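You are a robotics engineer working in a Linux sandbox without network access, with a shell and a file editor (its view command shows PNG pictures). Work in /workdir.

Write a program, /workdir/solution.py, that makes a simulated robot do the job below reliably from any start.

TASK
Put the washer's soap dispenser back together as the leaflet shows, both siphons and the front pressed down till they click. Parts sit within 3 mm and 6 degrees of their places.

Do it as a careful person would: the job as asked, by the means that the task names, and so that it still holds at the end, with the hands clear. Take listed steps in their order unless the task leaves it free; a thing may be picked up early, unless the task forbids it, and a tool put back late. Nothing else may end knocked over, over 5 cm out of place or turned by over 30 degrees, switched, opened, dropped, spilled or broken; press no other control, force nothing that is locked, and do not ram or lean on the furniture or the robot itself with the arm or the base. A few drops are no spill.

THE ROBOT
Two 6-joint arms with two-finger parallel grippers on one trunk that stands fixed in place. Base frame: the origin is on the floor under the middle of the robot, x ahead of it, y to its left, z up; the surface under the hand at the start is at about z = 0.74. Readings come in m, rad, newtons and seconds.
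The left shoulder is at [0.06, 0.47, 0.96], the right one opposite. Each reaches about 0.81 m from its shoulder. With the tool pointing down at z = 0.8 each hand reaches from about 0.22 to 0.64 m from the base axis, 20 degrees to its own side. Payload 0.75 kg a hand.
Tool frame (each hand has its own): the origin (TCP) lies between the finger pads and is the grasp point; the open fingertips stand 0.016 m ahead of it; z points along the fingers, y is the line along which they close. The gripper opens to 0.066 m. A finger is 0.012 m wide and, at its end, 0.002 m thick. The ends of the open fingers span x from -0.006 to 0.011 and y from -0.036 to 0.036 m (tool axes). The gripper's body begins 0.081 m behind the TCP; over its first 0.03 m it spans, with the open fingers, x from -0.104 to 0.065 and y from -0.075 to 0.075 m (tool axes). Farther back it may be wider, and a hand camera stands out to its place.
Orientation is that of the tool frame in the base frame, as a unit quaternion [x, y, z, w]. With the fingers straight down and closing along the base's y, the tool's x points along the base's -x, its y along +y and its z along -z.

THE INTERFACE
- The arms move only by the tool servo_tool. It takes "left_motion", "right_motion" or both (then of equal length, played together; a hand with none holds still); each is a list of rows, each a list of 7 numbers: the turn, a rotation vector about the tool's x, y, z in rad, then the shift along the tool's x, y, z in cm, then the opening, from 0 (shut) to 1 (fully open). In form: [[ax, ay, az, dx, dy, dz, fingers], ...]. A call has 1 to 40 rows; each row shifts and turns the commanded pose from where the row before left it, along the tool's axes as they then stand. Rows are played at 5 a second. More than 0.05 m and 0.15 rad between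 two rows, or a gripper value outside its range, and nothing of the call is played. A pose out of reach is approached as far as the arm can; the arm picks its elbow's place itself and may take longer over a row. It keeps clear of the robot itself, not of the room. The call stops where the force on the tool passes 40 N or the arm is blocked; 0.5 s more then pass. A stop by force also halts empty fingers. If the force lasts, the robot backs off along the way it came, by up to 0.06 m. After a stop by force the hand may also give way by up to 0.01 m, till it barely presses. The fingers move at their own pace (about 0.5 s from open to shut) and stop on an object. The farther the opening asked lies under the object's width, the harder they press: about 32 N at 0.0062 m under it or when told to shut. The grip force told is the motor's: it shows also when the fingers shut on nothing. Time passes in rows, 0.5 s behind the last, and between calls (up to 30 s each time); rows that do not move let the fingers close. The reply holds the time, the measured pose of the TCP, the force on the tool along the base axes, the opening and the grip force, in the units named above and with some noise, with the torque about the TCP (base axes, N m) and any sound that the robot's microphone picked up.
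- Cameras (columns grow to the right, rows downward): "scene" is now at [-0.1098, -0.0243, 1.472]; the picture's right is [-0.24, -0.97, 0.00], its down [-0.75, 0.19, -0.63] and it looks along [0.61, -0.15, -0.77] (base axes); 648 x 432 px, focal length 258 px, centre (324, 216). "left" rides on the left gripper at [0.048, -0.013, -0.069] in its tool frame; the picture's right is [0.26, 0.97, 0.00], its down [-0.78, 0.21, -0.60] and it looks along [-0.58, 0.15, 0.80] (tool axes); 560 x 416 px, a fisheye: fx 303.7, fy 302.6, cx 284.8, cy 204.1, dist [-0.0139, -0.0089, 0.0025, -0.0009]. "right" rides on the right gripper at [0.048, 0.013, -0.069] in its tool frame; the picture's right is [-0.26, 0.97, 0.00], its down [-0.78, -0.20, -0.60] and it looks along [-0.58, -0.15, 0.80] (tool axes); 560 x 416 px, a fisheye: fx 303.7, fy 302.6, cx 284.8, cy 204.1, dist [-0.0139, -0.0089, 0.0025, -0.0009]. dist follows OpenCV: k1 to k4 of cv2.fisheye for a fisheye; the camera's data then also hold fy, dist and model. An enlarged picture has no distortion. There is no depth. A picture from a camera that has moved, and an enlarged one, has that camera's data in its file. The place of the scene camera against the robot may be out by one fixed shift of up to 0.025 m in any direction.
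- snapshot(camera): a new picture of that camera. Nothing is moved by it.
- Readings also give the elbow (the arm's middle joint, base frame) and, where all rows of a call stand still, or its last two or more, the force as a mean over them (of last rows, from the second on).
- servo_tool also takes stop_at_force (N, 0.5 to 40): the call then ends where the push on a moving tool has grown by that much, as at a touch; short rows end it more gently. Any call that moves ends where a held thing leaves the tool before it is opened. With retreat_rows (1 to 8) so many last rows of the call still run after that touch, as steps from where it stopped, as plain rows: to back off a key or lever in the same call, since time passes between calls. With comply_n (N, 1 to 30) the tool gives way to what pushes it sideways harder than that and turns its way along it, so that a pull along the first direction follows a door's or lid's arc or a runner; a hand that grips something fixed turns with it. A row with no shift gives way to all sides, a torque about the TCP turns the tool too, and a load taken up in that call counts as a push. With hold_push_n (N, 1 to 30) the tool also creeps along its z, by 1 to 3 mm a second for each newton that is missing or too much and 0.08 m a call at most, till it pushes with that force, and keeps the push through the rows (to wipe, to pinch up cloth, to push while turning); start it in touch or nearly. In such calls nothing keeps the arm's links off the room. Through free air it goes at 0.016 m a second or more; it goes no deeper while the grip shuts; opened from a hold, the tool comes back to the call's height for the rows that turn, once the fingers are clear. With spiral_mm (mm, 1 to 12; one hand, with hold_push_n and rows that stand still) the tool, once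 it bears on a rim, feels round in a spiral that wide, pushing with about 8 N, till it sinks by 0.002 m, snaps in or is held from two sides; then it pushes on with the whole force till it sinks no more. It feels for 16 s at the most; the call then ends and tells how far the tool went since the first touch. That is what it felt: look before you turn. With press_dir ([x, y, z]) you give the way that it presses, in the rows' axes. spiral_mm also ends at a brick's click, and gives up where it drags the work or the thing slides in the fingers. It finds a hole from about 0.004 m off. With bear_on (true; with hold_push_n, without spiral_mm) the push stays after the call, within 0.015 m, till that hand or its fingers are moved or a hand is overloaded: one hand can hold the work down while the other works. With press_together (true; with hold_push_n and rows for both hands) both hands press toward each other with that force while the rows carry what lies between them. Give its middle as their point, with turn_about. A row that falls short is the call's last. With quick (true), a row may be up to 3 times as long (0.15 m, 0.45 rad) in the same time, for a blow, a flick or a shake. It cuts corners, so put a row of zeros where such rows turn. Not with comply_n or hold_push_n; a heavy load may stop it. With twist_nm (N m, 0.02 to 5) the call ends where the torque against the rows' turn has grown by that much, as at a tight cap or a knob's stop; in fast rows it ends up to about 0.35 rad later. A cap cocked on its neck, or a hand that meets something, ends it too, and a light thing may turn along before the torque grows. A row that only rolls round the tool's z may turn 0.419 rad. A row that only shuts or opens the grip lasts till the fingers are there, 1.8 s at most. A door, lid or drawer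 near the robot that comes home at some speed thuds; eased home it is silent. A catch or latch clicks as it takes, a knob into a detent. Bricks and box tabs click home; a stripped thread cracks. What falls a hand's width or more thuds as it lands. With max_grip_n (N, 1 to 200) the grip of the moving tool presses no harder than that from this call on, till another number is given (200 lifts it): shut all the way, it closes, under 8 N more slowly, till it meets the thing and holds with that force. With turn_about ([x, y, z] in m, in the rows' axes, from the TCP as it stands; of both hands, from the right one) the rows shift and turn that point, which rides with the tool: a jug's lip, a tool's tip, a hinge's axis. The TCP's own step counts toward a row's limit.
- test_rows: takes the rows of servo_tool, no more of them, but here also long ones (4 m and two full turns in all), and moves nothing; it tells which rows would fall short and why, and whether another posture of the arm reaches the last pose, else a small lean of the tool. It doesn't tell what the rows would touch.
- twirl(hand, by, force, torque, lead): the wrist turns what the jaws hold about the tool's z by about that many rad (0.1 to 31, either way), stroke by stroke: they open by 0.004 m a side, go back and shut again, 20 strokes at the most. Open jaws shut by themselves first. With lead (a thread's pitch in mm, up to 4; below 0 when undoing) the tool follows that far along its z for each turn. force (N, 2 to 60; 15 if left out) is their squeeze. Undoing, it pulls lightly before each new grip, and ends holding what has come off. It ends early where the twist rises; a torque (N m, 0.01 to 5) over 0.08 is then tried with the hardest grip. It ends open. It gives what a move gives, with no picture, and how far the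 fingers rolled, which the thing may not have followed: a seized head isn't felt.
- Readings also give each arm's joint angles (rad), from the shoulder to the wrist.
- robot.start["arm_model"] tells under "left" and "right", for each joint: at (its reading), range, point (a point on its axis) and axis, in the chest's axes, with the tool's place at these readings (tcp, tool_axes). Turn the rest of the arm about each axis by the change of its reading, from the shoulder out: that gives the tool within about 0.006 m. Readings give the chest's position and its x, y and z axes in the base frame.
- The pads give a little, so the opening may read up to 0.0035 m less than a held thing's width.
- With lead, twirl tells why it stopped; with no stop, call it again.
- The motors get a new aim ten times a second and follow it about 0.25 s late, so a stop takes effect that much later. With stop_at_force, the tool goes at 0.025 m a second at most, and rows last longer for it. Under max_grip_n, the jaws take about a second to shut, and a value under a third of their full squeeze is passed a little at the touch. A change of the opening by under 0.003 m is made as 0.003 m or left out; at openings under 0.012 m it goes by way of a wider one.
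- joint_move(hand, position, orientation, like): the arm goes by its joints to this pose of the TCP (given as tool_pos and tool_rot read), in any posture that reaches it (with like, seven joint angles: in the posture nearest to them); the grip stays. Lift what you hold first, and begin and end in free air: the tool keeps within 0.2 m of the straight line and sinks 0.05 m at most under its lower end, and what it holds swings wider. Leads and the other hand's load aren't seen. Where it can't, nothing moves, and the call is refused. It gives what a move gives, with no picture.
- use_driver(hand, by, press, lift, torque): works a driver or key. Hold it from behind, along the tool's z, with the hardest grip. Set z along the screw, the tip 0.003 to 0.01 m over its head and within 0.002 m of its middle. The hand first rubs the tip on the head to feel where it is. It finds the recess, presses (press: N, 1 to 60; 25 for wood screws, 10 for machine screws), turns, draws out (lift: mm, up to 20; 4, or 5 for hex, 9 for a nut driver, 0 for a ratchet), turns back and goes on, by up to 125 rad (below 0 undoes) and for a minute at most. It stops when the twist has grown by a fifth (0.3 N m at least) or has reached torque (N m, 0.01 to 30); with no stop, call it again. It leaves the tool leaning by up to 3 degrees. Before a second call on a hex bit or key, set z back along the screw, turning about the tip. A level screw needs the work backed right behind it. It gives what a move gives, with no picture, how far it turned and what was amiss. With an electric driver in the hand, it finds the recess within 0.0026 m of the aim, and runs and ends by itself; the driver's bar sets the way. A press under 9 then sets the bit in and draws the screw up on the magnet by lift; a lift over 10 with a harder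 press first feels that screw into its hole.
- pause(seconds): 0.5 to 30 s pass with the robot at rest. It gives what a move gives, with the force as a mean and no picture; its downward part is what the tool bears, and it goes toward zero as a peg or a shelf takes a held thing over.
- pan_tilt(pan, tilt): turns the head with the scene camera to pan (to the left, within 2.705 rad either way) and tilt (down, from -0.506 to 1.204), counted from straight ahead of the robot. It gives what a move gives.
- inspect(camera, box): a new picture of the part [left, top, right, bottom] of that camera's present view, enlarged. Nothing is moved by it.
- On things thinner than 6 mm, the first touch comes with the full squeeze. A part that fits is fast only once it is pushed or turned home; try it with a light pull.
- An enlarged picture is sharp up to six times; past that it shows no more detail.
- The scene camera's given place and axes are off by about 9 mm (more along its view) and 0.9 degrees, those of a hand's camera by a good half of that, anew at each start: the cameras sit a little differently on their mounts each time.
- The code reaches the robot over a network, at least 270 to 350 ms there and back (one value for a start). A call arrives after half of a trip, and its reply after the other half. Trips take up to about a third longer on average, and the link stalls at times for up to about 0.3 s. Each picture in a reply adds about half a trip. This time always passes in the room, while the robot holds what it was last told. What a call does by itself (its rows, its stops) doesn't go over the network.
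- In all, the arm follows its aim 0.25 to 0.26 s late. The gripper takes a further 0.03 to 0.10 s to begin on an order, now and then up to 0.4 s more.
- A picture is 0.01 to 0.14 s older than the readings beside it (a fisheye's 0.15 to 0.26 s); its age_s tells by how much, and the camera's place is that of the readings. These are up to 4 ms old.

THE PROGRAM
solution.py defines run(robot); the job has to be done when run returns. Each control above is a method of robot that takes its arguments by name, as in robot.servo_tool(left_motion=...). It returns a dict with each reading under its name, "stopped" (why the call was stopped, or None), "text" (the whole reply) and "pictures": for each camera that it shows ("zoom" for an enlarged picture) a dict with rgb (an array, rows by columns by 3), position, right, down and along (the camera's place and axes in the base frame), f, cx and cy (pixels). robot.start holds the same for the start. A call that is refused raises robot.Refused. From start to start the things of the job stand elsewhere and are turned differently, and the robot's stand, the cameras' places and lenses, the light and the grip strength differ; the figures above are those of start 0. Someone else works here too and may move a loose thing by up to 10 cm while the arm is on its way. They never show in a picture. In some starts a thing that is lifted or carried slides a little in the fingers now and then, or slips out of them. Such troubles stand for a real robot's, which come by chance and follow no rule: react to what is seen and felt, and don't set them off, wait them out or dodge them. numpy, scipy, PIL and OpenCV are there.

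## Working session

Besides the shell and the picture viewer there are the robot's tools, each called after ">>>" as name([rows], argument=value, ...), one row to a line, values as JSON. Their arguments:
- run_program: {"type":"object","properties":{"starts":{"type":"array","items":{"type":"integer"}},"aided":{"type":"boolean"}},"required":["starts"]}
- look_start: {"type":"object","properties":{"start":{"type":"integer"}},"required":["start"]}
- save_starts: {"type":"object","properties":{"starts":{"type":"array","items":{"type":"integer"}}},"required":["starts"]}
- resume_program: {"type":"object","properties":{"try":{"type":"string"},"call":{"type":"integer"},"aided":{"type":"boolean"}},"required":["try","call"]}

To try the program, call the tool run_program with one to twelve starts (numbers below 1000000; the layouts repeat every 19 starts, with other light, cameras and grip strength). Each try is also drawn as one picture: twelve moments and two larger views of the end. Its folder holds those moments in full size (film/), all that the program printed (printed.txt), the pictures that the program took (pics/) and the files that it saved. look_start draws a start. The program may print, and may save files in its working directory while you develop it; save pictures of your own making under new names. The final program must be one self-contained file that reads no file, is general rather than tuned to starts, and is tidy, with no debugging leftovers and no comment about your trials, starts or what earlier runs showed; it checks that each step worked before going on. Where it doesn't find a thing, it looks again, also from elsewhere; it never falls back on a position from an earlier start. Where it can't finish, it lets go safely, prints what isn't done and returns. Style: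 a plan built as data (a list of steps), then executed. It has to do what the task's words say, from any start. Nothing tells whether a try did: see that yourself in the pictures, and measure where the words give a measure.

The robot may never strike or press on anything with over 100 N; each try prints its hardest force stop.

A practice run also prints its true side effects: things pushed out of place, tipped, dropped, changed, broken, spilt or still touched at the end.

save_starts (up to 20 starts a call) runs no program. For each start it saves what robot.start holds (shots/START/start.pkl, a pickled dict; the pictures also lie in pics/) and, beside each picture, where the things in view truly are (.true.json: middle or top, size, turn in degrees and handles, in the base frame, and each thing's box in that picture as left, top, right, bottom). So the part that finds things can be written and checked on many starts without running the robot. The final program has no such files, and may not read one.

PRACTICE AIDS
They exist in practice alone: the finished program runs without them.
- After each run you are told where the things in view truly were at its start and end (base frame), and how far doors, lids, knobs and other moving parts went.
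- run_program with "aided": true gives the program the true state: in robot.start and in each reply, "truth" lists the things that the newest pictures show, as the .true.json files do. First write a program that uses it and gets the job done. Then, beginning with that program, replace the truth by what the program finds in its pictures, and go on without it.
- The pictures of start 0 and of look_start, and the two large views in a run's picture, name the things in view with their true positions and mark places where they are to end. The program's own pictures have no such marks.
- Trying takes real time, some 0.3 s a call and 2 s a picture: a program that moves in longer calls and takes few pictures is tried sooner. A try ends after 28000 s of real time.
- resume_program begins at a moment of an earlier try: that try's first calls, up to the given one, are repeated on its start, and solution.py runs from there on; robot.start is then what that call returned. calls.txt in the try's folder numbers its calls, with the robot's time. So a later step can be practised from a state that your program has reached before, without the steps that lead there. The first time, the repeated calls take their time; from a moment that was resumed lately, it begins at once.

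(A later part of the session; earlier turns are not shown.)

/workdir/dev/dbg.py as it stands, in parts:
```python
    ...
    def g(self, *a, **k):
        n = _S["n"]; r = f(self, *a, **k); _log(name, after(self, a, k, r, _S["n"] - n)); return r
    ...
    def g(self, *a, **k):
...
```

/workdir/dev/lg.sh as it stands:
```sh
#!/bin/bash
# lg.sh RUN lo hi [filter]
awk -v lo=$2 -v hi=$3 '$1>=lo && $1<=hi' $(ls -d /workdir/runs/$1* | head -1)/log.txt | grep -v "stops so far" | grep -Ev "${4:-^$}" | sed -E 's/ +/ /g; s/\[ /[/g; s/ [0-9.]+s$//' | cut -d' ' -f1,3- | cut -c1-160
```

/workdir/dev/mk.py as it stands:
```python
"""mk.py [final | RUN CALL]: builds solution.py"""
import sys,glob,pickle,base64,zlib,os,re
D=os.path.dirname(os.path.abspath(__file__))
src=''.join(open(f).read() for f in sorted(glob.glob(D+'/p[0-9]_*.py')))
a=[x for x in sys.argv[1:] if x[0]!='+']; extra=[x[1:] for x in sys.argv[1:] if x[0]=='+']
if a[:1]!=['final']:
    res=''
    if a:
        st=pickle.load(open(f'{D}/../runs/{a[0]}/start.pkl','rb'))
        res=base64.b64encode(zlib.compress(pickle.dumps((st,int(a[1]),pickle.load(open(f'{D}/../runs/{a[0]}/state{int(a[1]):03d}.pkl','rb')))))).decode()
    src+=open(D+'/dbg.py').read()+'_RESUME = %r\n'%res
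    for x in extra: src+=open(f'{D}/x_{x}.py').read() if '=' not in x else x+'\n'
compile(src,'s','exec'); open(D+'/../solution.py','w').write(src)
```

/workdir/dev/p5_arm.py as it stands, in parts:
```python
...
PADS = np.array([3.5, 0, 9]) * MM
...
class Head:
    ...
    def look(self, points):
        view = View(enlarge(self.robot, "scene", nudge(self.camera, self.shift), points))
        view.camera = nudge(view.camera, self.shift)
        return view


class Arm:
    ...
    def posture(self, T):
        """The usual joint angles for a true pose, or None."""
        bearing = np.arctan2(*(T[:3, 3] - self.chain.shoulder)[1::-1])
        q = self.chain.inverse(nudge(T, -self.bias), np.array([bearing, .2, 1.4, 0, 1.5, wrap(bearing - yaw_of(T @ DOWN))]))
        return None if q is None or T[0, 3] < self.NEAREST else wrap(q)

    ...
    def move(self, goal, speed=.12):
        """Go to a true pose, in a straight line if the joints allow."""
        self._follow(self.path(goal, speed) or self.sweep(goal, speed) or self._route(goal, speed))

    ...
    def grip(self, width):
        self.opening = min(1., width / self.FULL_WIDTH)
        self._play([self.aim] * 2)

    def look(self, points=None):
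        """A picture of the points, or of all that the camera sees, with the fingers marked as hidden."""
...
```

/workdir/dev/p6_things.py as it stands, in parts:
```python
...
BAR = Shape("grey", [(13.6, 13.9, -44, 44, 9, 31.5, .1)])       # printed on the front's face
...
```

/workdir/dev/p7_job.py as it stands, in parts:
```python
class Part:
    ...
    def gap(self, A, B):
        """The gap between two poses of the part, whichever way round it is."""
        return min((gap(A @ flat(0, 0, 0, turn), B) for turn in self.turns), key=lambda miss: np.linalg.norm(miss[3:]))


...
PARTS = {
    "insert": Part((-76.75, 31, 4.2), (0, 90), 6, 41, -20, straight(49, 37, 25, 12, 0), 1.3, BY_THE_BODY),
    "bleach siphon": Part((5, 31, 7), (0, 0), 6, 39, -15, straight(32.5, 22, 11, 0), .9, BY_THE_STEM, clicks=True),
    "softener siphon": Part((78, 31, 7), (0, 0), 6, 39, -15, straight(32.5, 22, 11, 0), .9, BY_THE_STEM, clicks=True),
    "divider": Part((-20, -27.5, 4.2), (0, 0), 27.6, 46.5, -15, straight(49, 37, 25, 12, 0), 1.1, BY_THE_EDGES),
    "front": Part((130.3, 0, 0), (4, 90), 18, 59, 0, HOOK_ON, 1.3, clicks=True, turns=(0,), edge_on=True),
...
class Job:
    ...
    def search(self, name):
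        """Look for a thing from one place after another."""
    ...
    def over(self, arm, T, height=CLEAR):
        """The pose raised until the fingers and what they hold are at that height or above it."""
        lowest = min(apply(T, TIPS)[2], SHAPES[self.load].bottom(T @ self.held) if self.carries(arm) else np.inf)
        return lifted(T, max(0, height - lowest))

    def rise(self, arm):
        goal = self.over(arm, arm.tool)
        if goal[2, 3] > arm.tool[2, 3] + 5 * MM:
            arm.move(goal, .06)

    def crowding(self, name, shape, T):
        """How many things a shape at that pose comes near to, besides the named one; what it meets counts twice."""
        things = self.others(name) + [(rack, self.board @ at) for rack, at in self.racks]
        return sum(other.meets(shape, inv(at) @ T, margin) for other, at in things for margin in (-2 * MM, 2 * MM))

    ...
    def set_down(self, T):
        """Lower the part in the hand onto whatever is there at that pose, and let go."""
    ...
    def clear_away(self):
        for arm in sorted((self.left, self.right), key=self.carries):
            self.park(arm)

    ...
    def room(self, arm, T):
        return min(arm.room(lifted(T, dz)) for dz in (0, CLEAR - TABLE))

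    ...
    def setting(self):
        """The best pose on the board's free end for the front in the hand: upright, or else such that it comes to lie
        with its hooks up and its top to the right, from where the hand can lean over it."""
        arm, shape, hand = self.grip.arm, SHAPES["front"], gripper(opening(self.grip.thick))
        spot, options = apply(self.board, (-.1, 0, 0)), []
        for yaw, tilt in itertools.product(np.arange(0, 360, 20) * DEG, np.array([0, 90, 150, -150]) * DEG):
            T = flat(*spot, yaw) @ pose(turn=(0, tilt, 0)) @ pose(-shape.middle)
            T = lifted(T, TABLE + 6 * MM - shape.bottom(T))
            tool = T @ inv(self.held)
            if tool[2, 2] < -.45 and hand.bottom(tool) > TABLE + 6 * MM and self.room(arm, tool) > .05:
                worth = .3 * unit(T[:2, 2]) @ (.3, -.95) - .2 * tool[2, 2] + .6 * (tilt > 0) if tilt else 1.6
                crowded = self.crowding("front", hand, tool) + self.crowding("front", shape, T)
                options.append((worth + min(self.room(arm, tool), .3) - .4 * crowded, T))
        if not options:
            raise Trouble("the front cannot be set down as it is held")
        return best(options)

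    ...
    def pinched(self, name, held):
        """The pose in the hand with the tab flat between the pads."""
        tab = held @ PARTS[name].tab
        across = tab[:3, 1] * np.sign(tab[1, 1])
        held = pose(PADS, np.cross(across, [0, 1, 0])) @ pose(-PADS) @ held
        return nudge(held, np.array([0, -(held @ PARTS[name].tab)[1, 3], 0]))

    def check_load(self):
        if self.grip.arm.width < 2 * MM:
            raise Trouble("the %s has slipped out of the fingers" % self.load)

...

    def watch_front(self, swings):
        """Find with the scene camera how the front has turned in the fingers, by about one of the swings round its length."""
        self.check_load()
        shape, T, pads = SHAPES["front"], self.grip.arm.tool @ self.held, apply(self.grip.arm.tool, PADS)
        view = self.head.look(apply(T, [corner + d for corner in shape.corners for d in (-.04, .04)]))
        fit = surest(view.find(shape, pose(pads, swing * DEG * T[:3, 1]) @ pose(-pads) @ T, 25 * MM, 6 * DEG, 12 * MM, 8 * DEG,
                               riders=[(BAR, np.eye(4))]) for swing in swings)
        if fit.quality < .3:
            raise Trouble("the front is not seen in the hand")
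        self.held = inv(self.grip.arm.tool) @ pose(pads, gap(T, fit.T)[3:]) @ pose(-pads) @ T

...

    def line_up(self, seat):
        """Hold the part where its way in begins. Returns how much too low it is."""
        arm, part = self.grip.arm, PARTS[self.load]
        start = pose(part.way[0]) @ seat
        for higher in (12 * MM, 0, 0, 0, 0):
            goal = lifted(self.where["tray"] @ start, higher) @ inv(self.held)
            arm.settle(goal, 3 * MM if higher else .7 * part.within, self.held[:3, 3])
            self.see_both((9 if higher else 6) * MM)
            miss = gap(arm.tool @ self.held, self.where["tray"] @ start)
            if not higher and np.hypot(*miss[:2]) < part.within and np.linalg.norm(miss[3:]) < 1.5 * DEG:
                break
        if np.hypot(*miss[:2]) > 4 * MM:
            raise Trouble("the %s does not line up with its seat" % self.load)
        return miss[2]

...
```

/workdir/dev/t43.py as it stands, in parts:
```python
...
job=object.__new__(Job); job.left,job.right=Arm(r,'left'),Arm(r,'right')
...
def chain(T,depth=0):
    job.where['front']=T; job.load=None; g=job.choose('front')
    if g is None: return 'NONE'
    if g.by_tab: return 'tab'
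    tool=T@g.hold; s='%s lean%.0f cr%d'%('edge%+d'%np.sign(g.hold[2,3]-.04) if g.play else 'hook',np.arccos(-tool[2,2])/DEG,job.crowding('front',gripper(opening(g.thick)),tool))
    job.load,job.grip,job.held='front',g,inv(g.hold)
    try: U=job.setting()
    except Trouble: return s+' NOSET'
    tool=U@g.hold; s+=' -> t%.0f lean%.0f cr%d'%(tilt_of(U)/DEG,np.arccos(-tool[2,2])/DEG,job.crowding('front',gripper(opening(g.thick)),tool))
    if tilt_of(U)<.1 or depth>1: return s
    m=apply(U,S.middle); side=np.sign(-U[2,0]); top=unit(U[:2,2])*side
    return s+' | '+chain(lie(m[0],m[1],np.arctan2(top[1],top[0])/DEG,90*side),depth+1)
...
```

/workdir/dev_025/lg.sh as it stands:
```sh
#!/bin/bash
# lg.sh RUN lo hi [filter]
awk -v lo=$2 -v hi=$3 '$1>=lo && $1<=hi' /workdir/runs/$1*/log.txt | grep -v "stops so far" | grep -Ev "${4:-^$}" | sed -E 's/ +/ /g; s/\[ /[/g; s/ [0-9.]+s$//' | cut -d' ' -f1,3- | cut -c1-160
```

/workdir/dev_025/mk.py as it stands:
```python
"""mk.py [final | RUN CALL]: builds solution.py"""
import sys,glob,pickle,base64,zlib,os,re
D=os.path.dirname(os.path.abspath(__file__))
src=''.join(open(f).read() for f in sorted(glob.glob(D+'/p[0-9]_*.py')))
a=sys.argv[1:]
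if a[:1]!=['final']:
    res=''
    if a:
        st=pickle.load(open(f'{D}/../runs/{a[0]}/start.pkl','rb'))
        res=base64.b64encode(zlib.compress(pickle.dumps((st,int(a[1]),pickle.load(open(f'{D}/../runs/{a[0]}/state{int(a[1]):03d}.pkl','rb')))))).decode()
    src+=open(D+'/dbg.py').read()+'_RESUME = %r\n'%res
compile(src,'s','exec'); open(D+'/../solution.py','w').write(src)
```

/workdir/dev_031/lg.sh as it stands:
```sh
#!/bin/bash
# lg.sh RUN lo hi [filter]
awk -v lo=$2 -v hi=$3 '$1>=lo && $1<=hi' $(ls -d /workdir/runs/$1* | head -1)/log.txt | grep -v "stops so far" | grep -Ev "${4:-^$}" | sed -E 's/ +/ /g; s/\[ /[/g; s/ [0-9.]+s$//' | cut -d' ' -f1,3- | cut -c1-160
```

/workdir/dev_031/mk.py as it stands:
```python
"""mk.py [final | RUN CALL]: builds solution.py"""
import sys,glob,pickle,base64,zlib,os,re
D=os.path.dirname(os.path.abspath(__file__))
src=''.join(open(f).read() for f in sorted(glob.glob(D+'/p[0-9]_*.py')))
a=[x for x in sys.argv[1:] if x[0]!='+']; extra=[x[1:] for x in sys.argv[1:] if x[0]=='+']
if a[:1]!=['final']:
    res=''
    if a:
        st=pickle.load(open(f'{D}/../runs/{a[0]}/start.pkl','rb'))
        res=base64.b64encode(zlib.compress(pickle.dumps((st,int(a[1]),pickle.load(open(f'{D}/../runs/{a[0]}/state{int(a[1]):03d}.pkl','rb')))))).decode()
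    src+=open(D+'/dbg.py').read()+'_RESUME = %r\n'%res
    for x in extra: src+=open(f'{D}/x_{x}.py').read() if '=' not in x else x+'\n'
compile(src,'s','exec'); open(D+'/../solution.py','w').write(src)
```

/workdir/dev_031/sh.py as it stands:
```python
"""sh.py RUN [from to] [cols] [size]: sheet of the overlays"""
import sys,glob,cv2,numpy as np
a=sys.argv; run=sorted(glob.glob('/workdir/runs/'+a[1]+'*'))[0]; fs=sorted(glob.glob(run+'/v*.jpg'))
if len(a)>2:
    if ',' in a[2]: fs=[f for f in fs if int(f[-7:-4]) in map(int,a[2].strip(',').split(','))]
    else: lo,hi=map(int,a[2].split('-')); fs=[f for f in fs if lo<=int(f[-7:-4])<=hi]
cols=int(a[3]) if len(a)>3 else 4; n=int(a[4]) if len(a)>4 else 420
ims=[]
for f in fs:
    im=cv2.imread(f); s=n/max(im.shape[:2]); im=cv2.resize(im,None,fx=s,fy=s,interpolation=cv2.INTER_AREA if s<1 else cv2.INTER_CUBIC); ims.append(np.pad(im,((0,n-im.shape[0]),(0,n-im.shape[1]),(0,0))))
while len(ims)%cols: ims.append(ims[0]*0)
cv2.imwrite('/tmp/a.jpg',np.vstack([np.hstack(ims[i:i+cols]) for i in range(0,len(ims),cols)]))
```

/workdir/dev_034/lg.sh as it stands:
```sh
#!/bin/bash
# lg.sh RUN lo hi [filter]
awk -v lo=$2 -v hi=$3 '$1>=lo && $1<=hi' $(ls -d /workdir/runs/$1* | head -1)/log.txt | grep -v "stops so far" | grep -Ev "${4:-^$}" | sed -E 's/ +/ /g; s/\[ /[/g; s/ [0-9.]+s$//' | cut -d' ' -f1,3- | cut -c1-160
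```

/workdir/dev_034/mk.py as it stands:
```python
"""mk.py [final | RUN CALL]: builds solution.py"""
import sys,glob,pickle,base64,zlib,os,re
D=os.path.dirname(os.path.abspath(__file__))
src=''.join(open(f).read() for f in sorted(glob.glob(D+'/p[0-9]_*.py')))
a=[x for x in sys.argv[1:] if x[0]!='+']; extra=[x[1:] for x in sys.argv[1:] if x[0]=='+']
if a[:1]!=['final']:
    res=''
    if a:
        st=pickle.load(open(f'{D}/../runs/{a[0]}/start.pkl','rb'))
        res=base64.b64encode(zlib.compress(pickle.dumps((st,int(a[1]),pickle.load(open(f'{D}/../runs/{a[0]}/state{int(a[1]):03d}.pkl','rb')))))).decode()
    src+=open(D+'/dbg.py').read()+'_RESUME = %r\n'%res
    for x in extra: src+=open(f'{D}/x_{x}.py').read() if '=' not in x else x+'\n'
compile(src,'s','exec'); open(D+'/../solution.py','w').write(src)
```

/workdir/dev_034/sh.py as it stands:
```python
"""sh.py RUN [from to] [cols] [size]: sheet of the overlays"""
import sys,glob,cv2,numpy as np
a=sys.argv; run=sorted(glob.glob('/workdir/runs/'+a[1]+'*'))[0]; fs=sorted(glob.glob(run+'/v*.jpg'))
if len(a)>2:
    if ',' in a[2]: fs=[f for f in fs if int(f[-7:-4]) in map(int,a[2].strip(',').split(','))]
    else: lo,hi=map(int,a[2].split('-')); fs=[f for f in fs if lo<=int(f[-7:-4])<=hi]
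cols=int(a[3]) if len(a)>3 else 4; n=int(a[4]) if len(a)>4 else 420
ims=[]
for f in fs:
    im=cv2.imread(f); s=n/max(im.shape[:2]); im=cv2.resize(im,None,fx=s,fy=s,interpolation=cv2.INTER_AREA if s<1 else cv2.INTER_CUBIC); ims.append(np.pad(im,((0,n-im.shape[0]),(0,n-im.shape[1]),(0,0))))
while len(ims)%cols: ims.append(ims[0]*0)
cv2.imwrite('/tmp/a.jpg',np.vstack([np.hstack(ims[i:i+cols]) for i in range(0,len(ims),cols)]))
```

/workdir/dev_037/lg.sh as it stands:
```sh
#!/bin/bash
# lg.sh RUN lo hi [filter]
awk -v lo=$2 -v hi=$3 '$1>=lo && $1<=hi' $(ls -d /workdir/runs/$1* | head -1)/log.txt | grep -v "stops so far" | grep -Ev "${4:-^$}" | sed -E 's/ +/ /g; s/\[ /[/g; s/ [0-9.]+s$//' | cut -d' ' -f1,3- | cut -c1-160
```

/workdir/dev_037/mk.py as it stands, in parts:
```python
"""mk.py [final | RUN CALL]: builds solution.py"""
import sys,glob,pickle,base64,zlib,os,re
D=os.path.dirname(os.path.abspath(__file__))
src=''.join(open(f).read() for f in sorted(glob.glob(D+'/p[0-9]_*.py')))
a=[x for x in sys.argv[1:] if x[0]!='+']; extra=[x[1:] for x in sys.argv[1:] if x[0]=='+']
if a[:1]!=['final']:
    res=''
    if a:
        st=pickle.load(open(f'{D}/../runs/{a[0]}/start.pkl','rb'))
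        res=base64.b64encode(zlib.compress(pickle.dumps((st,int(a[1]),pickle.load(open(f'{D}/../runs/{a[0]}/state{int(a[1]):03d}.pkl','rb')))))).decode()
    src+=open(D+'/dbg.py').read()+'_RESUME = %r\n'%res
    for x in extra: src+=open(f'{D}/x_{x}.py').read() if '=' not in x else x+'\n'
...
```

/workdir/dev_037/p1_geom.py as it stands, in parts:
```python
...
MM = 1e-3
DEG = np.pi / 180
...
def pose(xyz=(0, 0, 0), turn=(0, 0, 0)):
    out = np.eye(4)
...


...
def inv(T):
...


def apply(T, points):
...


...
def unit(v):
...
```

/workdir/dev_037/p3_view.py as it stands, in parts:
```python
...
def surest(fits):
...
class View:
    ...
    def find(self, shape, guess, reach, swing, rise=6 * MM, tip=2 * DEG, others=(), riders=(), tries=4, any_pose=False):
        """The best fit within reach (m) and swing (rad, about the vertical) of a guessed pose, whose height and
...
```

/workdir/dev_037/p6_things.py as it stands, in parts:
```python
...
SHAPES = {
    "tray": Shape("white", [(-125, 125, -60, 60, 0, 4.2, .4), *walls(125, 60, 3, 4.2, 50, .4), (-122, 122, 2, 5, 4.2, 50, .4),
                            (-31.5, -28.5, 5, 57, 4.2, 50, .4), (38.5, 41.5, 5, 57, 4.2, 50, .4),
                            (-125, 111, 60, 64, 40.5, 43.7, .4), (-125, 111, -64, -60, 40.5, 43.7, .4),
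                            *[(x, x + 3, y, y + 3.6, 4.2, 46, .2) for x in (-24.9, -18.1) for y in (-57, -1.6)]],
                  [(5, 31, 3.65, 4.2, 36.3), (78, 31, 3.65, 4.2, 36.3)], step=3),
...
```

```bash
cd /workdir; dev/lg.sh 044 200 600 "find|settle|_bear|move" | head -70
```

```text
292 == recover
294 == put_in front
294 choose right tab False thick 30.0 hold [12. -3.5 62.9] tool (433.8 -108.5 769.1) yaw 10.8 tilt 40.4
295 grip 48.0 -> 48.0
297 choose right tab False thick 30.0 hold [13.5 -3.5 64.2] tool (432.1 -102.0 768.1) yaw 5.8 tilt 41.2
298 grip 48.0 -> 48.0
301 grip 48.0 -> 48.0
312 shift [-0.5 6.1 -2.6] short [-0.6 -0.7 -0.2] F [-6.9 -4.4 3. ]
313 shift [-0.5 6.1 -2.6] short [-0.7 0.5 0.1] F [-6. -4.5 4.3]
314 shift [-0.5 6.1 -2.6] short [-3.9 1.6 -2.3] F [-6.8 -6.2 5.9]
315 shift [0. 0. 2.3] short [-2. -1. -0.5] F [-0.1 -0.3 -4.3]
316 shift [-0.5 6.1 -2.6] short [-4.3 1.8 -2.8] F [-6.5 -6.6 8.4]
317 shift [0. 0. 2.8] short [-0.7 -0.9 -0.2] F [6.3 4.1 -5.2]
318 shift [-0.5 6.1 -2.6] short [-4. 1.2 -2.7] F [-6.5 -5.3 5.8]
319 shift [0. 0. 2.7] short [-0.5 -0.1 -0. ] F [8.4 4.5 -4.4]
321 grip 0.0 -> 23.6
322 setting (427.0 -115.7 746.0) yaw 160.0 tilt 0.0 tool (407.3 -111.7 815.5) yaw 69.7 tilt 49.7
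325 !! TROUBLE the front is not seen in the hand
325 == recover
326 grip 0.0 -> 17.4
327 > heard: thud | stopped in row 13 (right hand): the held thing left the tool; the commanded pose is now the measured one
327 !! TROUBLE the right hand was stopped: stopped in row 13 (right hand): the held thing left the tool; the commanded pose is now the measured one
327 == recover
328 grip 0.0 -> 0.0
329 grip 15.0 -> 15.0
332 grip 66.0 -> 66.0
335 second_look 2.45 t87 2.44 t88 2.44 t87 2.43 t89 2.31 t93 2.31 t92 2.31 t93 2.31 t90
335 == put_in front
335 choose right tab False thick 26.4 hold [-23.6 -43.1 48.1] tool (534.9 -260.6 781.7) yaw -68.0 tilt 38.0
336 grip 44.4 -> 43.9
338 choose right tab False thick 26.4 hold [-23.6 -43.1 48.1] tool (532.5 -262.3 781.5) yaw -67.7 tilt 37.6
339 grip 44.4 -> 43.9
342 grip 44.4 -> 43.9
347 shift [-1.3 -0. -8.1] short [-0.1 0.7 -0.2] F [-6.6 -5.5 4.5]
349 grip 0.0 -> 25.2
350 setting (427.0 -115.7 746.0) yaw 0.0 tilt 0.0 tool (403.0 -157.8 793.8) yaw -179.9 tilt 50.2
354 watch_front (425.4 -117.6 849.1) yaw -1.2 tilt 1.3 w 25.0
354 setting (427.0 -115.7 746.0) yaw 0.0 tilt 0.0 tool (402.9 -158.0 793.8) yaw -178.5 tilt 50.5
356 watch_front (426.7 -116.4 851.0) yaw 0.0 tilt 0.5 w 25.0
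358 shift [0. 0. -5.] short [0.3 0.3 -0. ] F [-1.8 -3.8 1.7]
359 shift [0. 0. -5.] short [0.3 0.3 -0.5] F [-3.3 -4.3 2.7]
360 shift [0. 0. -5.] short [0.3 -0. -0.2] F [-3. -3.9 3.8]
361 shift [0. 0. -5.] short [0.3 0.2 -0.3] F [-2.9 -4.9 3.3]
362 shift [0. 0. -5.] short [0.6 0.1 -0.8] F [-2.9 -3.1 2.4]
363 shift [0. 0. -5.] short [-0.3 -0.6 -2.9] F [-3.8 -4.3 5.9]
364 shift [0. 0. -5.] short [-2.6 -2.6 -7. ] F [-3.9 -5.3 10.2]
365 shift [0. 0. 7.] short [-0.1 -0.5 -0.7] F [3.5 5.1 -6.8]
366 grip 40.0 -> 40.0
367 shift [-26.9 -0.4 22.4] short [-1.8 -0.1 -1.5] F [3.6 5.1 -5.5]
372 grip 66.0 -> 66.0
375 second_look 2.30 t0 2.30 t0
375 choose right tab True thick 18.0 hold [4. 3.5 75. ] tool (429.8 -112.6 818.6) yaw 92.1 tilt 0.1
376 grip 36.0 -> 36.0
379 grip 36.0 -> 36.0
385 shift [-0. 0.3 -25. ] short [1. -0.3 0.2] F [0.9 0. 3.6]
387 grip 0.0 -> 17.4
390 level bias [-1.5 -0.3 -0. ]
390 see_both off seat [48.6 -1.9 105.9] mm [-0. -1.5 -1.8] deg pads [4. 0.7 65.6] mm 
393 grip 66.0 -> 66.0
398 fit front q0.69 first 0.69 d [0.2 -0.8 4.2] mm [0.5 0.6 0.1] deg
398 see_both off seat [16.4 -1. 46.6] mm [-0.5 -0.9 -0.1] deg pads [3.8 0.2 69.9] mm 
405 fit front q0.68 first 0.68 d [0.3 0.4 -0.1] mm [-0.2 0.2 0.2] deg
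405 see_both off seat [13.8 1.1 41.2] mm [-0. 0.3 -0.1] deg pads [3.9 0.2 69.8] mm 
405 line_up 10 calls
406 shift [0.1 10. -4.2] short [-1.7 1.5 1.7] F [-8.3 -12.5 -0.7]
407 shift [0.1 5.9 -10. ] short [-1.2 2.3 1.8] F [-7. -11.6 -0.3]
408 shift [0. 0.5 -9. ] short [-2.2 1.5 -2.1] F [1.3 0.9 7. ]
409 shift [2.5 0.5 -0.5] short [-1.2 0.4 -2.4] F [-7. -10.1 2.5]
410 shift [-5. 0.6 -0.5] short [-5.9 0.8 -2.8] F [8.9 11.7 -1.5]
411 shift [2.5 -0. -1. ] short [-3.7 0. -3.6] F [-2.2 -3.2 4.3]
```

```bash
cd /workdir; dev/lg.sh 044 319 328 | head -30; python3 dev/sh.py 044 320-335 3 500
```

```text
319 shift [0. 0. 2.7] short [-0.5 -0.1 -0. ] F [8.4 4.5 -4.4]
320 find front q0.67 m5.5 (425.7 -32.9 757.6) yaw 96.6 tilt 91.3 d [7. 6. 0.7] mm [-0.4 -0.4 -0.3] deg
321 grip 0.0 -> 23.6
322 move (430.4 -99.8 882.4) yaw 5.8 tilt 42.5 bend 1.66 miss [-0.7 0.6 -4.1] mm [-0.7 0.2 0.1] deg
322 setting (427.0 -115.7 746.0) yaw 160.0 tilt 0.0 tool (407.3 -111.7 815.5) yaw 69.7 tilt 49.7
324 move (407.3 -111.7 917.5) yaw 69.7 tilt 49.7 bend 1.55 miss [4.9 1. 0.3] mm [-0.1 -0.3 -0.8] deg
325 find front q0.38 m1.0 (382.0 -97.2 858.2) yaw 154.3 tilt 42.3 d [-4.5 0.6 0.6] mm [-3.6 -1.1 -3.8] deg
325 find front q0.26 m0.6 (398.7 -85.3 846.9) yaw 165.7 tilt 25.0 d [-2.1 17.9 -3.4] mm [-2.8 -4.1 6.8] deg
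325 find front q0.29 m0.8 (408.1 -97.3 846.4) yaw 167.5 tilt 11.7 d [-8.3 11.8 -0.7] mm [-3.3 -2.4 8.6] deg
325 find front q0.29 m0.5 (427.6 -99.0 843.6) yaw 162.4 tilt 0.5 d [-4.6 16.2 -4.8] mm [0.3 -0.2 3.1] deg
325 find front q0.30 m0.5 (448.8 -119.4 852.7) yaw 163.9 tilt 23.4 d [1.7 1.4 -1.4] mm [0.4 -8.5 5.1] deg
325 find front q0.29 m1.6 (493.5 -98.7 865.2) yaw 170.3 tilt 30.6 d [33.2 27.1 1.5] mm [-2.8 0.7 10.3] deg
325 find front q0.32 m1.4 (490.9 -109.3 880.0) yaw 163.5 tilt 47.3 d [20.3 20.4 3.5] mm [-4.7 -0.3 2.4] deg
325 !! TROUBLE the front is not seen in the hand
325 == recover
326 grip 0.0 -> 17.4
327 > heard: thud | stopped in row 13 (right hand): the held thing left the tool; the commanded pose is now the measured one
327 !! TROUBLE the right hand was stopped: stopped in row 13 (right hand): the held thing left the tool; the commanded pose is now the measured one
327 == recover
328 grip 0.0 -> 0.0
```

View /tmp/a.jpg

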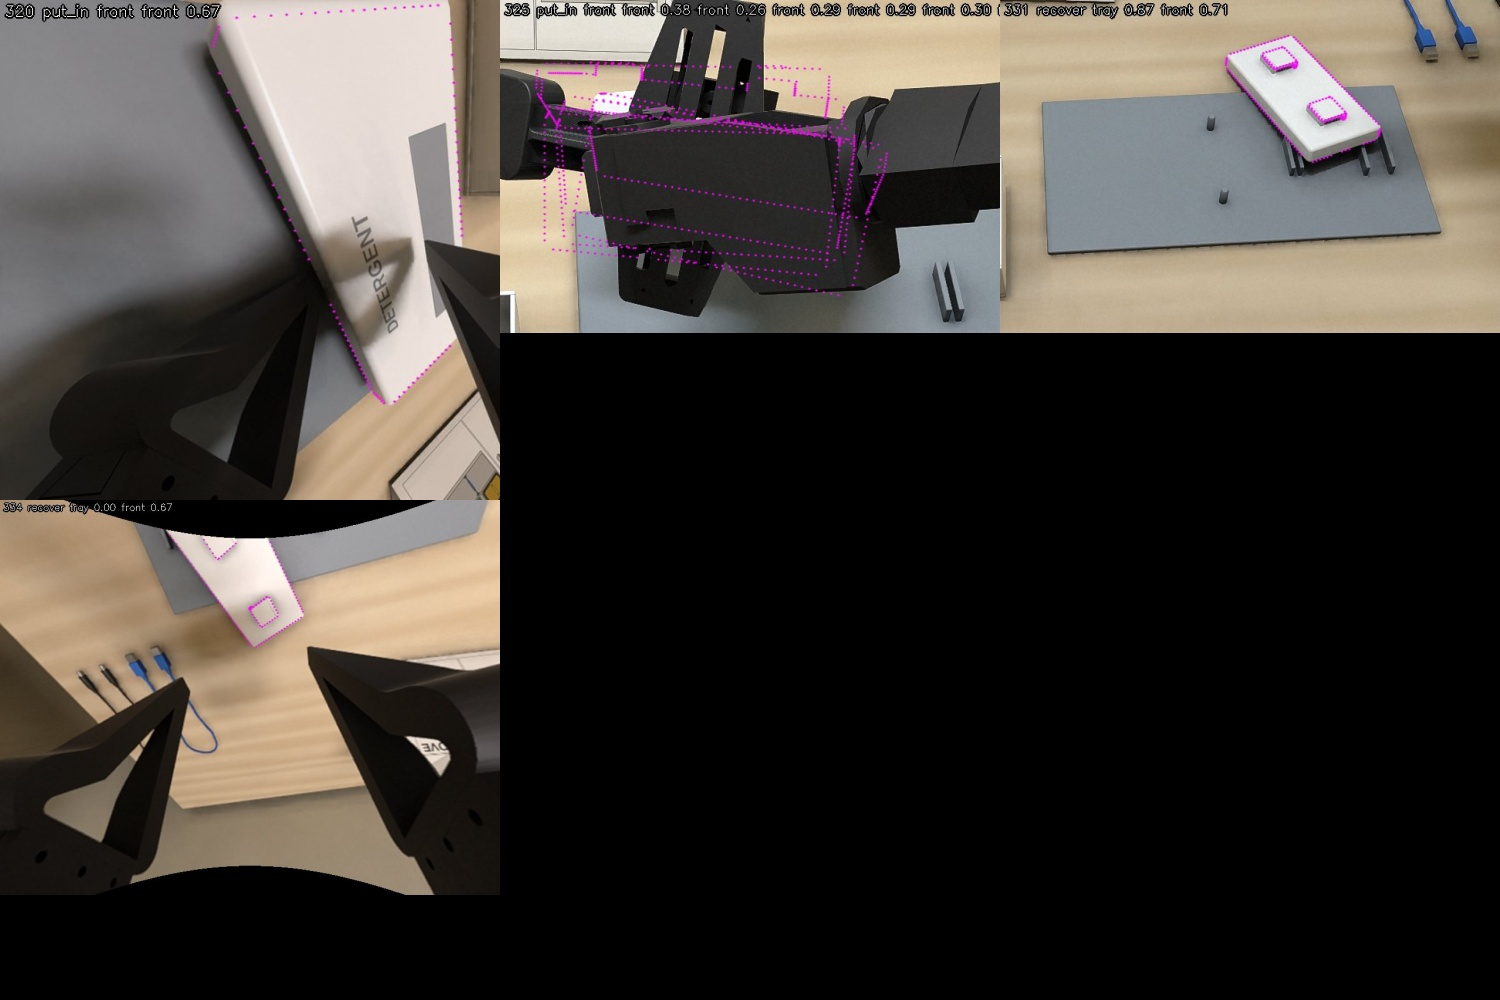

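```bash
cd /workdir/dev; python3 -c "import scipy;print(scipy.__version__)"; python3 - <<'E'
s=open('p7_job.py').read()
s=s.replace('''        tab = held @ PARTS[name].tab
        across = tab[:3, 1] * np.sign(tab[1, 1])
        held = pose(PADS, np.cross(across, [0, 1, 0])) @ pose(-PADS) @ held
''','''        tab = held @ PARTS[name].tab
        across = tab[:3, 1] * np.sign(tab[1, 1])
        held = pose(PADS, unit(np.cross(across, [0, 1, 0])) * np.arccos(min(across[1], 1))) @ pose(-PADS) @ held
''')
a=s.index('    def watch_front'); b=s.index('    def line_up')
s=s[:a]+'''    def watch_front(self):
        """Find how the front has turned in the fingers, if the scene camera sees it past the hand."""
        self.check_load()
        shape, T, pads = SHAPES["front"], self.grip.arm.tool @ self.held, apply(self.grip.arm.tool, PADS)
        view = self.head.look(apply(T, [corner + d for corner in shape.corners for d in (-.04, .04)]))
        fit = surest(view.find(shape, pose(pads, swing * DEG * T[:3, 1]) @ pose(-pads) @ T, 25 * MM, 6 * DEG, 12 * MM, 8 * DEG,
                               riders=[(BAR, np.eye(4))]) for swing in range(-30, 31, 15))
        if fit.quality > .5:
            self.held = inv(self.grip.arm.tool) @ pose(pads, gap(T, fit.T)[3:]) @ pose(-pads) @ T

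    def stand_up(self):
        """Set a front that had toppled down again, upright or at least so that it can be taken better."""
        arm = self.grip.arm
        self.rise(arm)
        if self.grip.play:
            self.held = self.pinched("front", self.held)
        for _ in range(2):
            goal = self.setting()
            arm.move(self.over(arm, goal @ inv(self.held)))
            self.watch_front()
        self.set_down(goal)
        self.clear_away()
        self.search("front")

'''+s[b:]
s=s.replace('''                crowded = self.crowding("front", hand, tool) + self.crowding("front", shape, T)
                options.append((worth + min(self.room(arm, tool), .3) - .4 * crowded, T))
''','''                crowded = self.crowding("front", hand, tool) + self.crowding("front", shape, T)
                swing = np.linalg.norm(arm.posture(tool) - arm.q)
                options.append((worth + min(self.room(arm, tool), .3) - .4 * crowded - .05 * swing, T))
''')
open('p7_job.py','w').write(s)
s=open('t43.py').read()
s=s.replace("job.load,job.grip,job.held='front',g,inv(g.hold)","job.load,job.grip,job.held='front',g,job.pinched('front',inv(g.hold)) if g.play else inv(g.hold); job.right.q=job.right.posture(tool)").replace("tool=U@g.hold;","tool=U@inv(job.held);")
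open('t43.py','w').write(s)
E
python3 t43.py -90 | cut -c1-200;python3 t43.py 90 | cut -c1-200; python3 mk.py 035_start32 235
```

```text
1.16.1
0.36 -0.12 -90 edge-1 lean50 cr0 -> t150 lean30 cr0 | hook lean40 cr0 -> t0 lean50 cr0 2s
0.36 -0.12 -50 edge-1 lean50 cr0 -> t150 lean30 cr0 | hook lean40 cr0 -> t0 lean50 cr0 2s
0.36 -0.12 -130 NONE 1s
0.36 -0.17 -90 edge-1 lean50 cr0 -> t150 lean30 cr0 | hook lean40 cr0 -> t0 lean50 cr0 2s
0.36 -0.17 -50 edge-1 lean50 cr0 -> t150 lean30 cr0 | hook lean40 cr0 -> t0 lean50 cr0 2s
0.36 -0.17 -130 NONE 1s
0.36 -0.17 90 edge+1 lean50 cr0 -> t0 leannan cr0 1s
0.36 -0.17 0 edge+1 lean50 cr0 -> t0 leannan cr0 1s
0.36 -0.17 180 edge+1 lean40 cr0 -> t0 lean0 cr0 1s
0.4 -0.33 -90 edge+1 lean40 cr0 -> t0 lean0 cr0 1s
0.4 -0.33 -50 edge+1 lean50 cr0 -> t0 leannan cr0 1s
0.4 -0.33 -130 edge+1 lean40 cr0 -> t0 lean0 cr0 1s
0.36 -0.45 -90 edge+1 lean40 cr0 -> t0 lean0 cr0 1s
0.36 -0.45 -50 edge+1 lean50 cr0 -> t0 leannan cr0 1s
0.36 -0.45 -130 edge+1 lean50 cr0 -> t0 leannan cr0 1s
leaning edge+1 lean2 cr0 -> t0 leannan cr0
0.36 -0.12 -90 hook lean40 cr0 -> t0 lean50 cr0 1s
0.36 -0.12 -50 hook lean40 cr0 -> t0 lean50 cr0 1s
0.36 -0.12 -130 hook lean10 cr0 -> t90 lean10 cr0 | hook lean40 cr0 -> t0 lean50 cr0 1s
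0.36 -0.17 -90 hook lean40 cr0 -> t0 lean50 cr0 1s
0.36 -0.17 -50 hook lean40 cr0 -> t0 lean50 cr0 1s
0.36 -0.17 -130 hook lean10 cr0 -> t90 lean10 cr0 | hook lean40 cr0 -> t0 lean50 cr0 1s
0.36 -0.17 90 hook lean40 cr0 -> t0 lean50 cr0 1s
0.36 -0.17 0 hook lean40 cr0 -> t0 lean50 cr0 1s
0.36 -0.17 180 hook lean40 cr0 -> t0 lean50 cr0 1s
0.4 -0.33 -90 hook lean40 cr0 -> t0 lean50 cr0 1s
0.4 -0.33 -50 hook lean40 cr0 -> t0 lean50 cr0 1s
0.4 -0.33 -130 hook lean40 cr0 -> t0 lean50 cr0 1s
0.36 -0.45 -90 hook lean40 cr0 -> t0 lean50 cr0 1s
0.36 -0.45 -50 hook lean40 cr0 -> t0 lean50 cr0 1s
0.36 -0.45 -130 hook lean40 cr0 -> t0 lean50 cr0 1s/workdir/dev/t43.py:24: RuntimeWarning: invalid value encountered in arccos
  tool=U@inv(job.held); s+=' -> t%.0f lean%.0f cr%d'%(tilt_of(U)/DEG,np.arccos(-tool[2,2])/DEG,job.crowding('front',gripper(opening(g.thick)),tool))
```

>>> resume_program(try="runs/035_start32", call=235)

```text
start 32: the program ran to its end; ended at 1040 s after 140 calls; force stops 0; side effects: none; picture: runs/045_start32/film.png
truly, at the start (base frame, m): soap dispenser middle [0.441, 0.12, 0.765], turned -104.0 degrees; soap divider middle [0.421, -0.276, 0.778], turned -92.0 degrees; prewash insert middle [0.368, -0.113, 0.778], turned 161.0 degrees; bleach siphon middle [0.379, -0.202, 0.774], turned -92.0 degrees; softener siphon middle [0.467, -0.205, 0.774], turned -92.0 degrees; dispenser front middle [0.418, -0.351, 0.786], turned -92.0 degrees; draining board middle [0.422, -0.218, 0.752], turned -92.0 degrees
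truly, at the end (base frame, m): soap dispenser middle [0.369, 0.142, 0.765], turned -92.0 degrees; soap divider middle [0.342, 0.163, 0.776], turned 87.0 degrees; prewash insert middle [0.404, 0.216, 0.776], turned 88.0 degrees; bleach siphon middle [0.4, 0.136, 0.775], turned 87.0 degrees; softener siphon middle [0.397, 0.063, 0.775], turned -92.0 degrees; dispenser front middle [0.364, 0.011, 0.78], turned -92.0 degrees; bottom letter boxes door middle [0.547, -0.606, 1.07], turned to 0.0 degrees (shut 0.0, open 105.0); draining board middle [0.422, -0.233, 0.752], turned -95.0 degrees; network plug middle [0.566, -0.438, 0.746], turned 90.0 degrees; network plug middle [0.566, -0.482, 0.746], turned 90.0 degrees; third letter boxes door middle [0.547, -0.606, 1.21], turned to 0.0 degrees (shut 0.0, open 105.0); power plug middle [0.568, -0.538, 0.745], turned 90.0 degrees; power plug middle [0.568, -0.582, 0.745], turned 90.0 degrees; teal t-shirt middle [0.63, 0.533, 0.781], its own corners (two of the hem, then the upper outer ends) [[0.694, 0.533, 0.746], [0.633, 0.53, 0.746], [0.595, 0.627, 0.746], [0.68, 0.452, 0.746]], the middle of its top edge [0.555, 0.562, 0.751], 18% lying open; blue network lead middle [0.698, -0.46, 0.743]; second letter boxes door middle [0.547, -0.606, 1.35], turned to 0.0 degrees (shut 0.0, open 105.0)
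truly, parts that move: bottom letter boxes door turns from 0 (shut) to 105 (open) degrees: 0 at the start, 0 to 0 on the way, 0 at the end; third letter boxes door turns from 0 (shut) to 105 (open) degrees: 0 at the start, 0 to 0 on the way, 0 at the end; second letter boxes door turns from 0 (shut) to 105 (open) degrees: 0 at the start, 0 to 0 on the way, 0 at the end
The dispenser is put together.
```

```bash
cd /workdir; dev/lg.sh 045 200 600 "find|settle|_bear|move|shift|grip [1-9]" | head -70
```

```text
235 == recover
236 grip 0.0 -> 0.0
243 second_look 3.40 t102 3.40 t103 3.27 t97 2.92 t89 2.85 t89 2.16 t130 2.15 t128 2.11 t78
243 == put_in front
243 choose right tab False thick 30.0 hold [9.3 3.5 9.4] tool (402.0 -276.1 774.3) yaw -0.4 tilt 37.6
246 choose right tab False thick 30.0 hold [9.3 3.5 9.4] tool (403.1 -276.6 774.8) yaw -0.4 tilt 38.7
261 grip 0.0 -> 31.3
262 setting (417.0 -98.4 821.8) yaw -60.0 tilt 150.0 tool (421.6 -96.3 813.0) yaw 29.9 tilt 30.0
264 watch_front (428.2 -101.6 923.8) yaw -67.3 tilt 149.1 w 17.4
264 setting (417.0 -98.4 821.8) yaw -60.0 tilt 150.0 tool (421.3 -96.4 813.1) yaw 30.7 tilt 30.0
266 watch_front (427.1 -101.1 922.9) yaw -61.7 tilt 149.1 w 17.4
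284 second_look 2.41 t90 2.41 t90 2.08 t102 1.88 t64 1.87 t63 1.78 t79 1.76 t87 1.75 t88
284 choose right tab False thick 26.4 hold [-23.6 -43.1 48.1] tool (378.9 -117.0 780.2) yaw 122.1 tilt 40.4
288 choose right tab False thick 26.4 hold [-19.1 -43.1 53.5] tool (383.1 -117.7 777.9) yaw -58.0 tilt 39.8
299 grip 0.0 -> 25.0
300 setting (427.0 -115.7 746.0) yaw -40.0 tilt 0.0 tool (383.8 -134.5 799.1) yaw -39.7 tilt 49.1
302 watch_front (429.4 -116.9 845.8) yaw -39.8 tilt 1.0 w 25.0
302 setting (427.0 -115.7 746.0) yaw -40.0 tilt 0.0 tool (383.8 -134.5 799.1) yaw -39.7 tilt 49.1
304 watch_front (428.4 -118.0 845.8) yaw -40.0 tilt 1.0 w 25.0
322 second_look 2.03 t1 2.03 t1
327 second_look 2.15 t1 2.15 t1
327 choose right tab True thick 18.0 hold [4. 3.5 75. ] tool (436.0 -114.7 818.6) yaw 50.9 tilt 0.7
338 grip 0.0 -> 17.4
341 level bias [-1.5 -0.3 -0. ]
341 see_both off seat [49.2 -0.2 107.5] mm [0. -1.3 -1.4] deg pads [4. 0.6 66.6] mm 
350 fit front q0.69 first 0.69 d [0.2 -0.9 -0.1] mm [0.5 0.7 -0. ] deg
350 see_both off seat [15.1 -1.7 54.6] mm [-0.8 -0.3 0. ] deg pads [3.6 -0. 66.5] mm 
353 fit front q0.68 first 0.68 d [0.2 0.2 -0.6] mm [-0.1 0.1 0.1] deg
353 see_both off seat [14. 0.5 42.3] mm [0.1 0.2 -0.5] deg pads [3.8 0.1 65.9] mm 
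353 line_up 7 calls
368 > heard: snap
370 press clicked True after 9
```

```bash
cd /workdir/dev; python3 mk.py 036_start24 261
```

```text
(no output)
```

>>> resume_program(try="runs/036_start24", call=261)

```text
start 24: the program ran to its end; ended at 1315 s after 198 calls; force stops 0; side effects: none; picture: runs/046_start24/film.png
truly, at the start (base frame, m): soap dispenser middle [0.484, 0.178, 0.765], turned -30.0 degrees; soap divider middle [0.426, -0.283, 0.778], turned -99.0 degrees; prewash insert middle [0.468, -0.083, 0.778], turned 30.0 degrees; bleach siphon middle [0.395, -0.203, 0.774], turned -99.0 degrees; softener siphon middle [0.481, -0.218, 0.774], turned -99.0 degrees; dispenser front middle [0.414, -0.356, 0.786], turned -99.0 degrees; draining board middle [0.436, -0.225, 0.752], turned -99.0 degrees
truly, at the end (base frame, m): soap dispenser middle [0.366, 0.158, 0.765], turned -88.0 degrees; soap divider middle [0.338, 0.176, 0.776], turned 92.0 degrees; prewash insert middle [0.395, 0.234, 0.776], turned 92.0 degrees; bleach siphon middle [0.397, 0.154, 0.775], turned 92.0 degrees; softener siphon middle [0.4, 0.081, 0.775], turned -88.0 degrees; dispenser front middle [0.371, 0.027, 0.78], turned -88.0 degrees; bottom letter boxes door middle [0.547, -0.606, 1.07], turned to 0.0 degrees (shut 0.0, open 105.0); draining board middle [0.435, -0.226, 0.752], turned -99.0 degrees; network plug middle [0.566, -0.438, 0.746], turned 90.0 degrees; third letter boxes door middle [0.547, -0.606, 1.21], turned to 0.0 degrees (shut 0.0, open 105.0); network plug middle [0.566, -0.482, 0.746], turned 90.0 degrees; power plug middle [0.568, -0.538, 0.745], turned 90.0 degrees; power plug middle [0.568, -0.582, 0.745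], turned 90.0 degrees; teal t-shirt middle [0.63, 0.533, 0.781], its own corners (two of the hem, then the upper outer ends) [[0.694, 0.533, 0.746], [0.633, 0.53, 0.746], [0.595, 0.627, 0.746], [0.68, 0.452, 0.746]], the middle of its top edge [0.555, 0.562, 0.751], 18% lying open; blue network lead middle [0.698, -0.46, 0.743]; second letter boxes door middle [0.547, -0.606, 1.35], turned to 0.0 degrees (shut 0.0, open 105.0)
truly, parts that move: bottom letter boxes door turns from 0 (shut) to 105 (open) degrees: 0 at the start, 0 to 0 on the way, 0 at the end; third letter boxes door turns from 0 (shut) to 105 (open) degrees: 0 at the start, 0 to 0 on the way, 0 at the end; second letter boxes door turns from 0 (shut) to 105 (open) degrees: 0 at the start, 0 to 0 on the way, 0 at the end
Trouble: the front is not where it was
Trouble: the front is not where it was
Trouble: the front is not where it was
Trouble: the front is not where it was
The dispenser is put together.
```

```bash
cd /workdir; dev/lg.sh 046 200 900 "find|settle|_bear|move|shift|grip [1-9]|see_both|fit " | head -50; cd dev;  python3 mk.py 035_start31 234
```

```text
261 == recover
262 grip 0.0 -> 0.0
273 second_look 3.10 t42 3.06 t42 1.58 t122 1.51 t118
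273 == put_in front
273 choose right tab False thick 30.0 hold [9.3 -28.5 70.6] tool (350.7 5.9 800.2) yaw -179.2 tilt 1.9
277 choose right tab False thick 30.0 hold [7.5 -28.5 68.3] tool (348.0 3.0 793.8) yaw -179.5 tilt 6.9
295 grip 0.0 -> 23.1
296 setting (458.1 -129.2 746.0) yaw -100.0 tilt 0.0 tool (425.4 -127.5 819.8) yaw 170.0 tilt 1.3
298 watch_front (455.2 -125.5 846.4) yaw -99.5 tilt 0.6 w 17.5
298 setting (458.1 -129.2 746.0) yaw -100.0 tilt 0.0 tool (425.4 -127.5 819.8) yaw 170.0 tilt 1.3
300 watch_front (454.1 -126.7 846.7) yaw -99.7 tilt 0.7 w 17.5
315 second_look 2.43 t2 2.42 t1
315 choose right tab True thick 18.0 hold [4. -3.5 75. ] tool (453.9 -129.8 818.5) yaw 171.6 tilt 2.0
324 !! TROUBLE the front is not where it was
324 == recover
332 second_look 2.43 t2 2.42 t2
332 == put_in front
332 choose right tab True thick 18.0 hold [4. 3.5 75. ] tool (460.5 -130.6 818.7) yaw -8.4 tilt 2.2
343 !! TROUBLE the front is not where it was
343 == recover
350 second_look 2.41 t2 2.40 t2
350 == put_in front
350 choose right tab True thick 18.0 hold [4. -3.5 75. ] tool (453.0 -129.5 819.9) yaw 171.5 tilt 2.5
364 !! TROUBLE the front is not where it was
364 == recover
372 second_look 2.43 t4 2.37 t2
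372 == put_in front
372 choose right tab True thick 18.0 hold [4. 3.5 75. ] tool (462.3 -131.1 812.4) yaw -8.3 tilt 3.9
390 !! TROUBLE the front is not where it was
390 == recover
397 second_look 2.33 t1 2.26 t0
397 == put_in front
397 choose right tab True thick 18.0 hold [4. 0.2 76.9] tool (456.9 -129.7 824.1) yaw -8.7 tilt 20.7
408 grip 0.0 -> 17.5
411 level bias [-1.1 -2.2 0. ]
434 line_up 18 calls
452 > heard: snap
454 press clicked True after 12
```

>>> resume_program(try="runs/035_start31", call=234)

```text
start 31: the program ran to its end; ended at 1048 s after 141 calls; force stops 0; side effects: none; picture: runs/047_start31/film.png
truly, at the start (base frame, m): soap dispenser middle [0.395, 0.151, 0.765], turned -103.0 degrees; soap divider middle [0.345, -0.298, 0.778], turned -90.0 degrees; prewash insert middle [0.342, -0.036, 0.775], turned 10.0 degrees; bleach siphon middle [0.301, -0.225, 0.774], turned -90.0 degrees; softener siphon middle [0.389, -0.225, 0.774], turned -90.0 degrees; dispenser front middle [0.345, -0.372, 0.786], turned -90.0 degrees; draining board middle [0.345, -0.24, 0.752], turned -90.0 degrees; dispenser leaflet middle [0.663, 0.019, 0.873], turned -98.0 degrees; teal t-shirt middle [0.53, 0.533, 0.781], its own corners (two of the hem, then the upper outer ends) [[0.594, 0.533, 0.746], [0.533, 0.53, 0.746], [0.495, 0.627, 0.746], [0.58, 0.452, 0.746]], the middle of its top edge [0.455, 0.562, 0.751], 18% lying open; washing tub middle [0.615, 0.54, 0.777], turned 0.0 degrees
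truly, at the end (base frame, m): soap dispenser middle [0.375, 0.127, 0.765], turned -90.0 degrees; soap divider middle [0.348, 0.148, 0.776], turned 90.0 degrees; prewash insert middle [0.405, 0.205, 0.776], turned 90.0 degrees; bleach siphon middle [0.406, 0.122, 0.775], turned 90.0 degrees; softener siphon middle [0.406, 0.049, 0.775], turned -90.0 degrees; dispenser front middle [0.375, -0.004, 0.78], turned -90.0 degrees; bottom letter boxes door middle [0.447, -0.606, 1.07], turned to 0.0 degrees (shut 0.0, open 105.0); network plug middle [0.466, -0.438, 0.746], turned 90.0 degrees; network plug middle [0.466, -0.482, 0.746], turned 90.0 degrees; third letter boxes door middle [0.447, -0.606, 1.21], turned to 0.0 degrees (shut 0.0, open 105.0); draining board middle [0.344, -0.24, 0.752], turned -90.0 degrees; power plug middle [0.468, -0.538, 0.745], turned 90.0 degrees; blue network lead middle [0.598, -0.46, 0.743]; teal t-shirt middle [0.53, 0.533, 0.781], its own corners (two of the hem, then the upper outer ends) [[0.594, 0.533, 0.746], [0.533, 0.53, 0.746], [0.495, 0.627, 0.746], [0.58, 0.452, 0.746]], the middle of its top edge [0.455, 0.562, 0.751], 18% lying open; power plug middle [0.468, -0.582, 0.745], turned 90.0 degrees; black power lead middle [0.598, -0.56, 0.742]
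truly, parts that move: bottom letter boxes door turns from 0 (shut) to 105 (open) degrees: 0 at the start, 0 to 0 on the way, 0 at the end; third letter boxes door turns from 0 (shut) to 105 (open) degrees: 0 at the start, 0 to 0 on the way, 0 at the end
The dispenser is put together.
```

```bash
cd /workdir; dev/lg.sh 047 200 900 "find|settle|_bear|move|shift|grip [1-9]|see_both|fit " | head -50
```

```text
234 == recover
235 grip 0.0 -> 0.0
242 second_look 2.53 t105 2.53 t106 2.50 t108 2.23 t91 2.19 t110 2.18 t108 1.93 t77 1.93 t77
242 == put_in front
242 choose right tab False thick 26.4 hold [-20.5 -43.1 52.5] tool (317.0 -253.2 785.5) yaw -99.9 tilt 45.4
246 choose right tab False thick 26.4 hold [-21.5 43.1 51.4] tool (416.3 -278.9 803.3) yaw -101.7 tilt 36.4
259 grip 0.0 -> 25.8
260 setting (346.8 -91.7 759.0) yaw -80.0 tilt 90.0 tool (399.8 -133.2 782.2) yaw -80.1 tilt 20.6
262 watch_front (355.1 -98.8 860.5) yaw -82.5 tilt 87.2 w 25.8
262 setting (346.8 -91.7 759.0) yaw -80.0 tilt 90.0 tool (399.5 -133.5 782.0) yaw -80.1 tilt 22.2
264 watch_front (356.2 -97.6 860.2) yaw -80.1 tilt 88.6 w 25.8
281 second_look 2.63 t93 2.62 t92 2.62 t92 2.61 t92 2.22 t104 2.03 t89 2.01 t89 1.99 t113
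281 choose right tab False thick 26.4 hold [-23.6 -43.1 48.1] tool (307.6 -144.1 779.9) yaw 104.2 tilt 42.9
285 choose right tab False thick 26.4 hold [-19.1 43.1 53.5] tool (406.4 -122.5 788.6) yaw -77.5 tilt 38.7
299 grip 0.0 -> 25.2
300 setting (353.7 -131.1 746.0) yaw -20.0 tilt 0.0 tool (349.2 -82.5 798.8) yaw -19.7 tilt 50.0
303 watch_front (360.9 -131.9 849.3) yaw -20.6 tilt 1.5 w 25.2
303 setting (353.7 -131.1 746.0) yaw -20.0 tilt 0.0 tool (349.2 -82.5 798.8) yaw -19.7 tilt 50.0
305 watch_front (360.7 -131.4 850.2) yaw -20.5 tilt 1.6 w 25.2
324 second_look 2.46 t2 2.45 t3
324 choose right tab True thick 18.0 hold [4. 3.5 75. ] tool (357.7 -109.9 819.8) yaw 74.3 tilt 2.1
339 grip 0.0 -> 17.3
342 level bias [-3.5 -2.9 0. ]
355 line_up 8 calls
368 > heard: snap
370 press clicked True after 7
```

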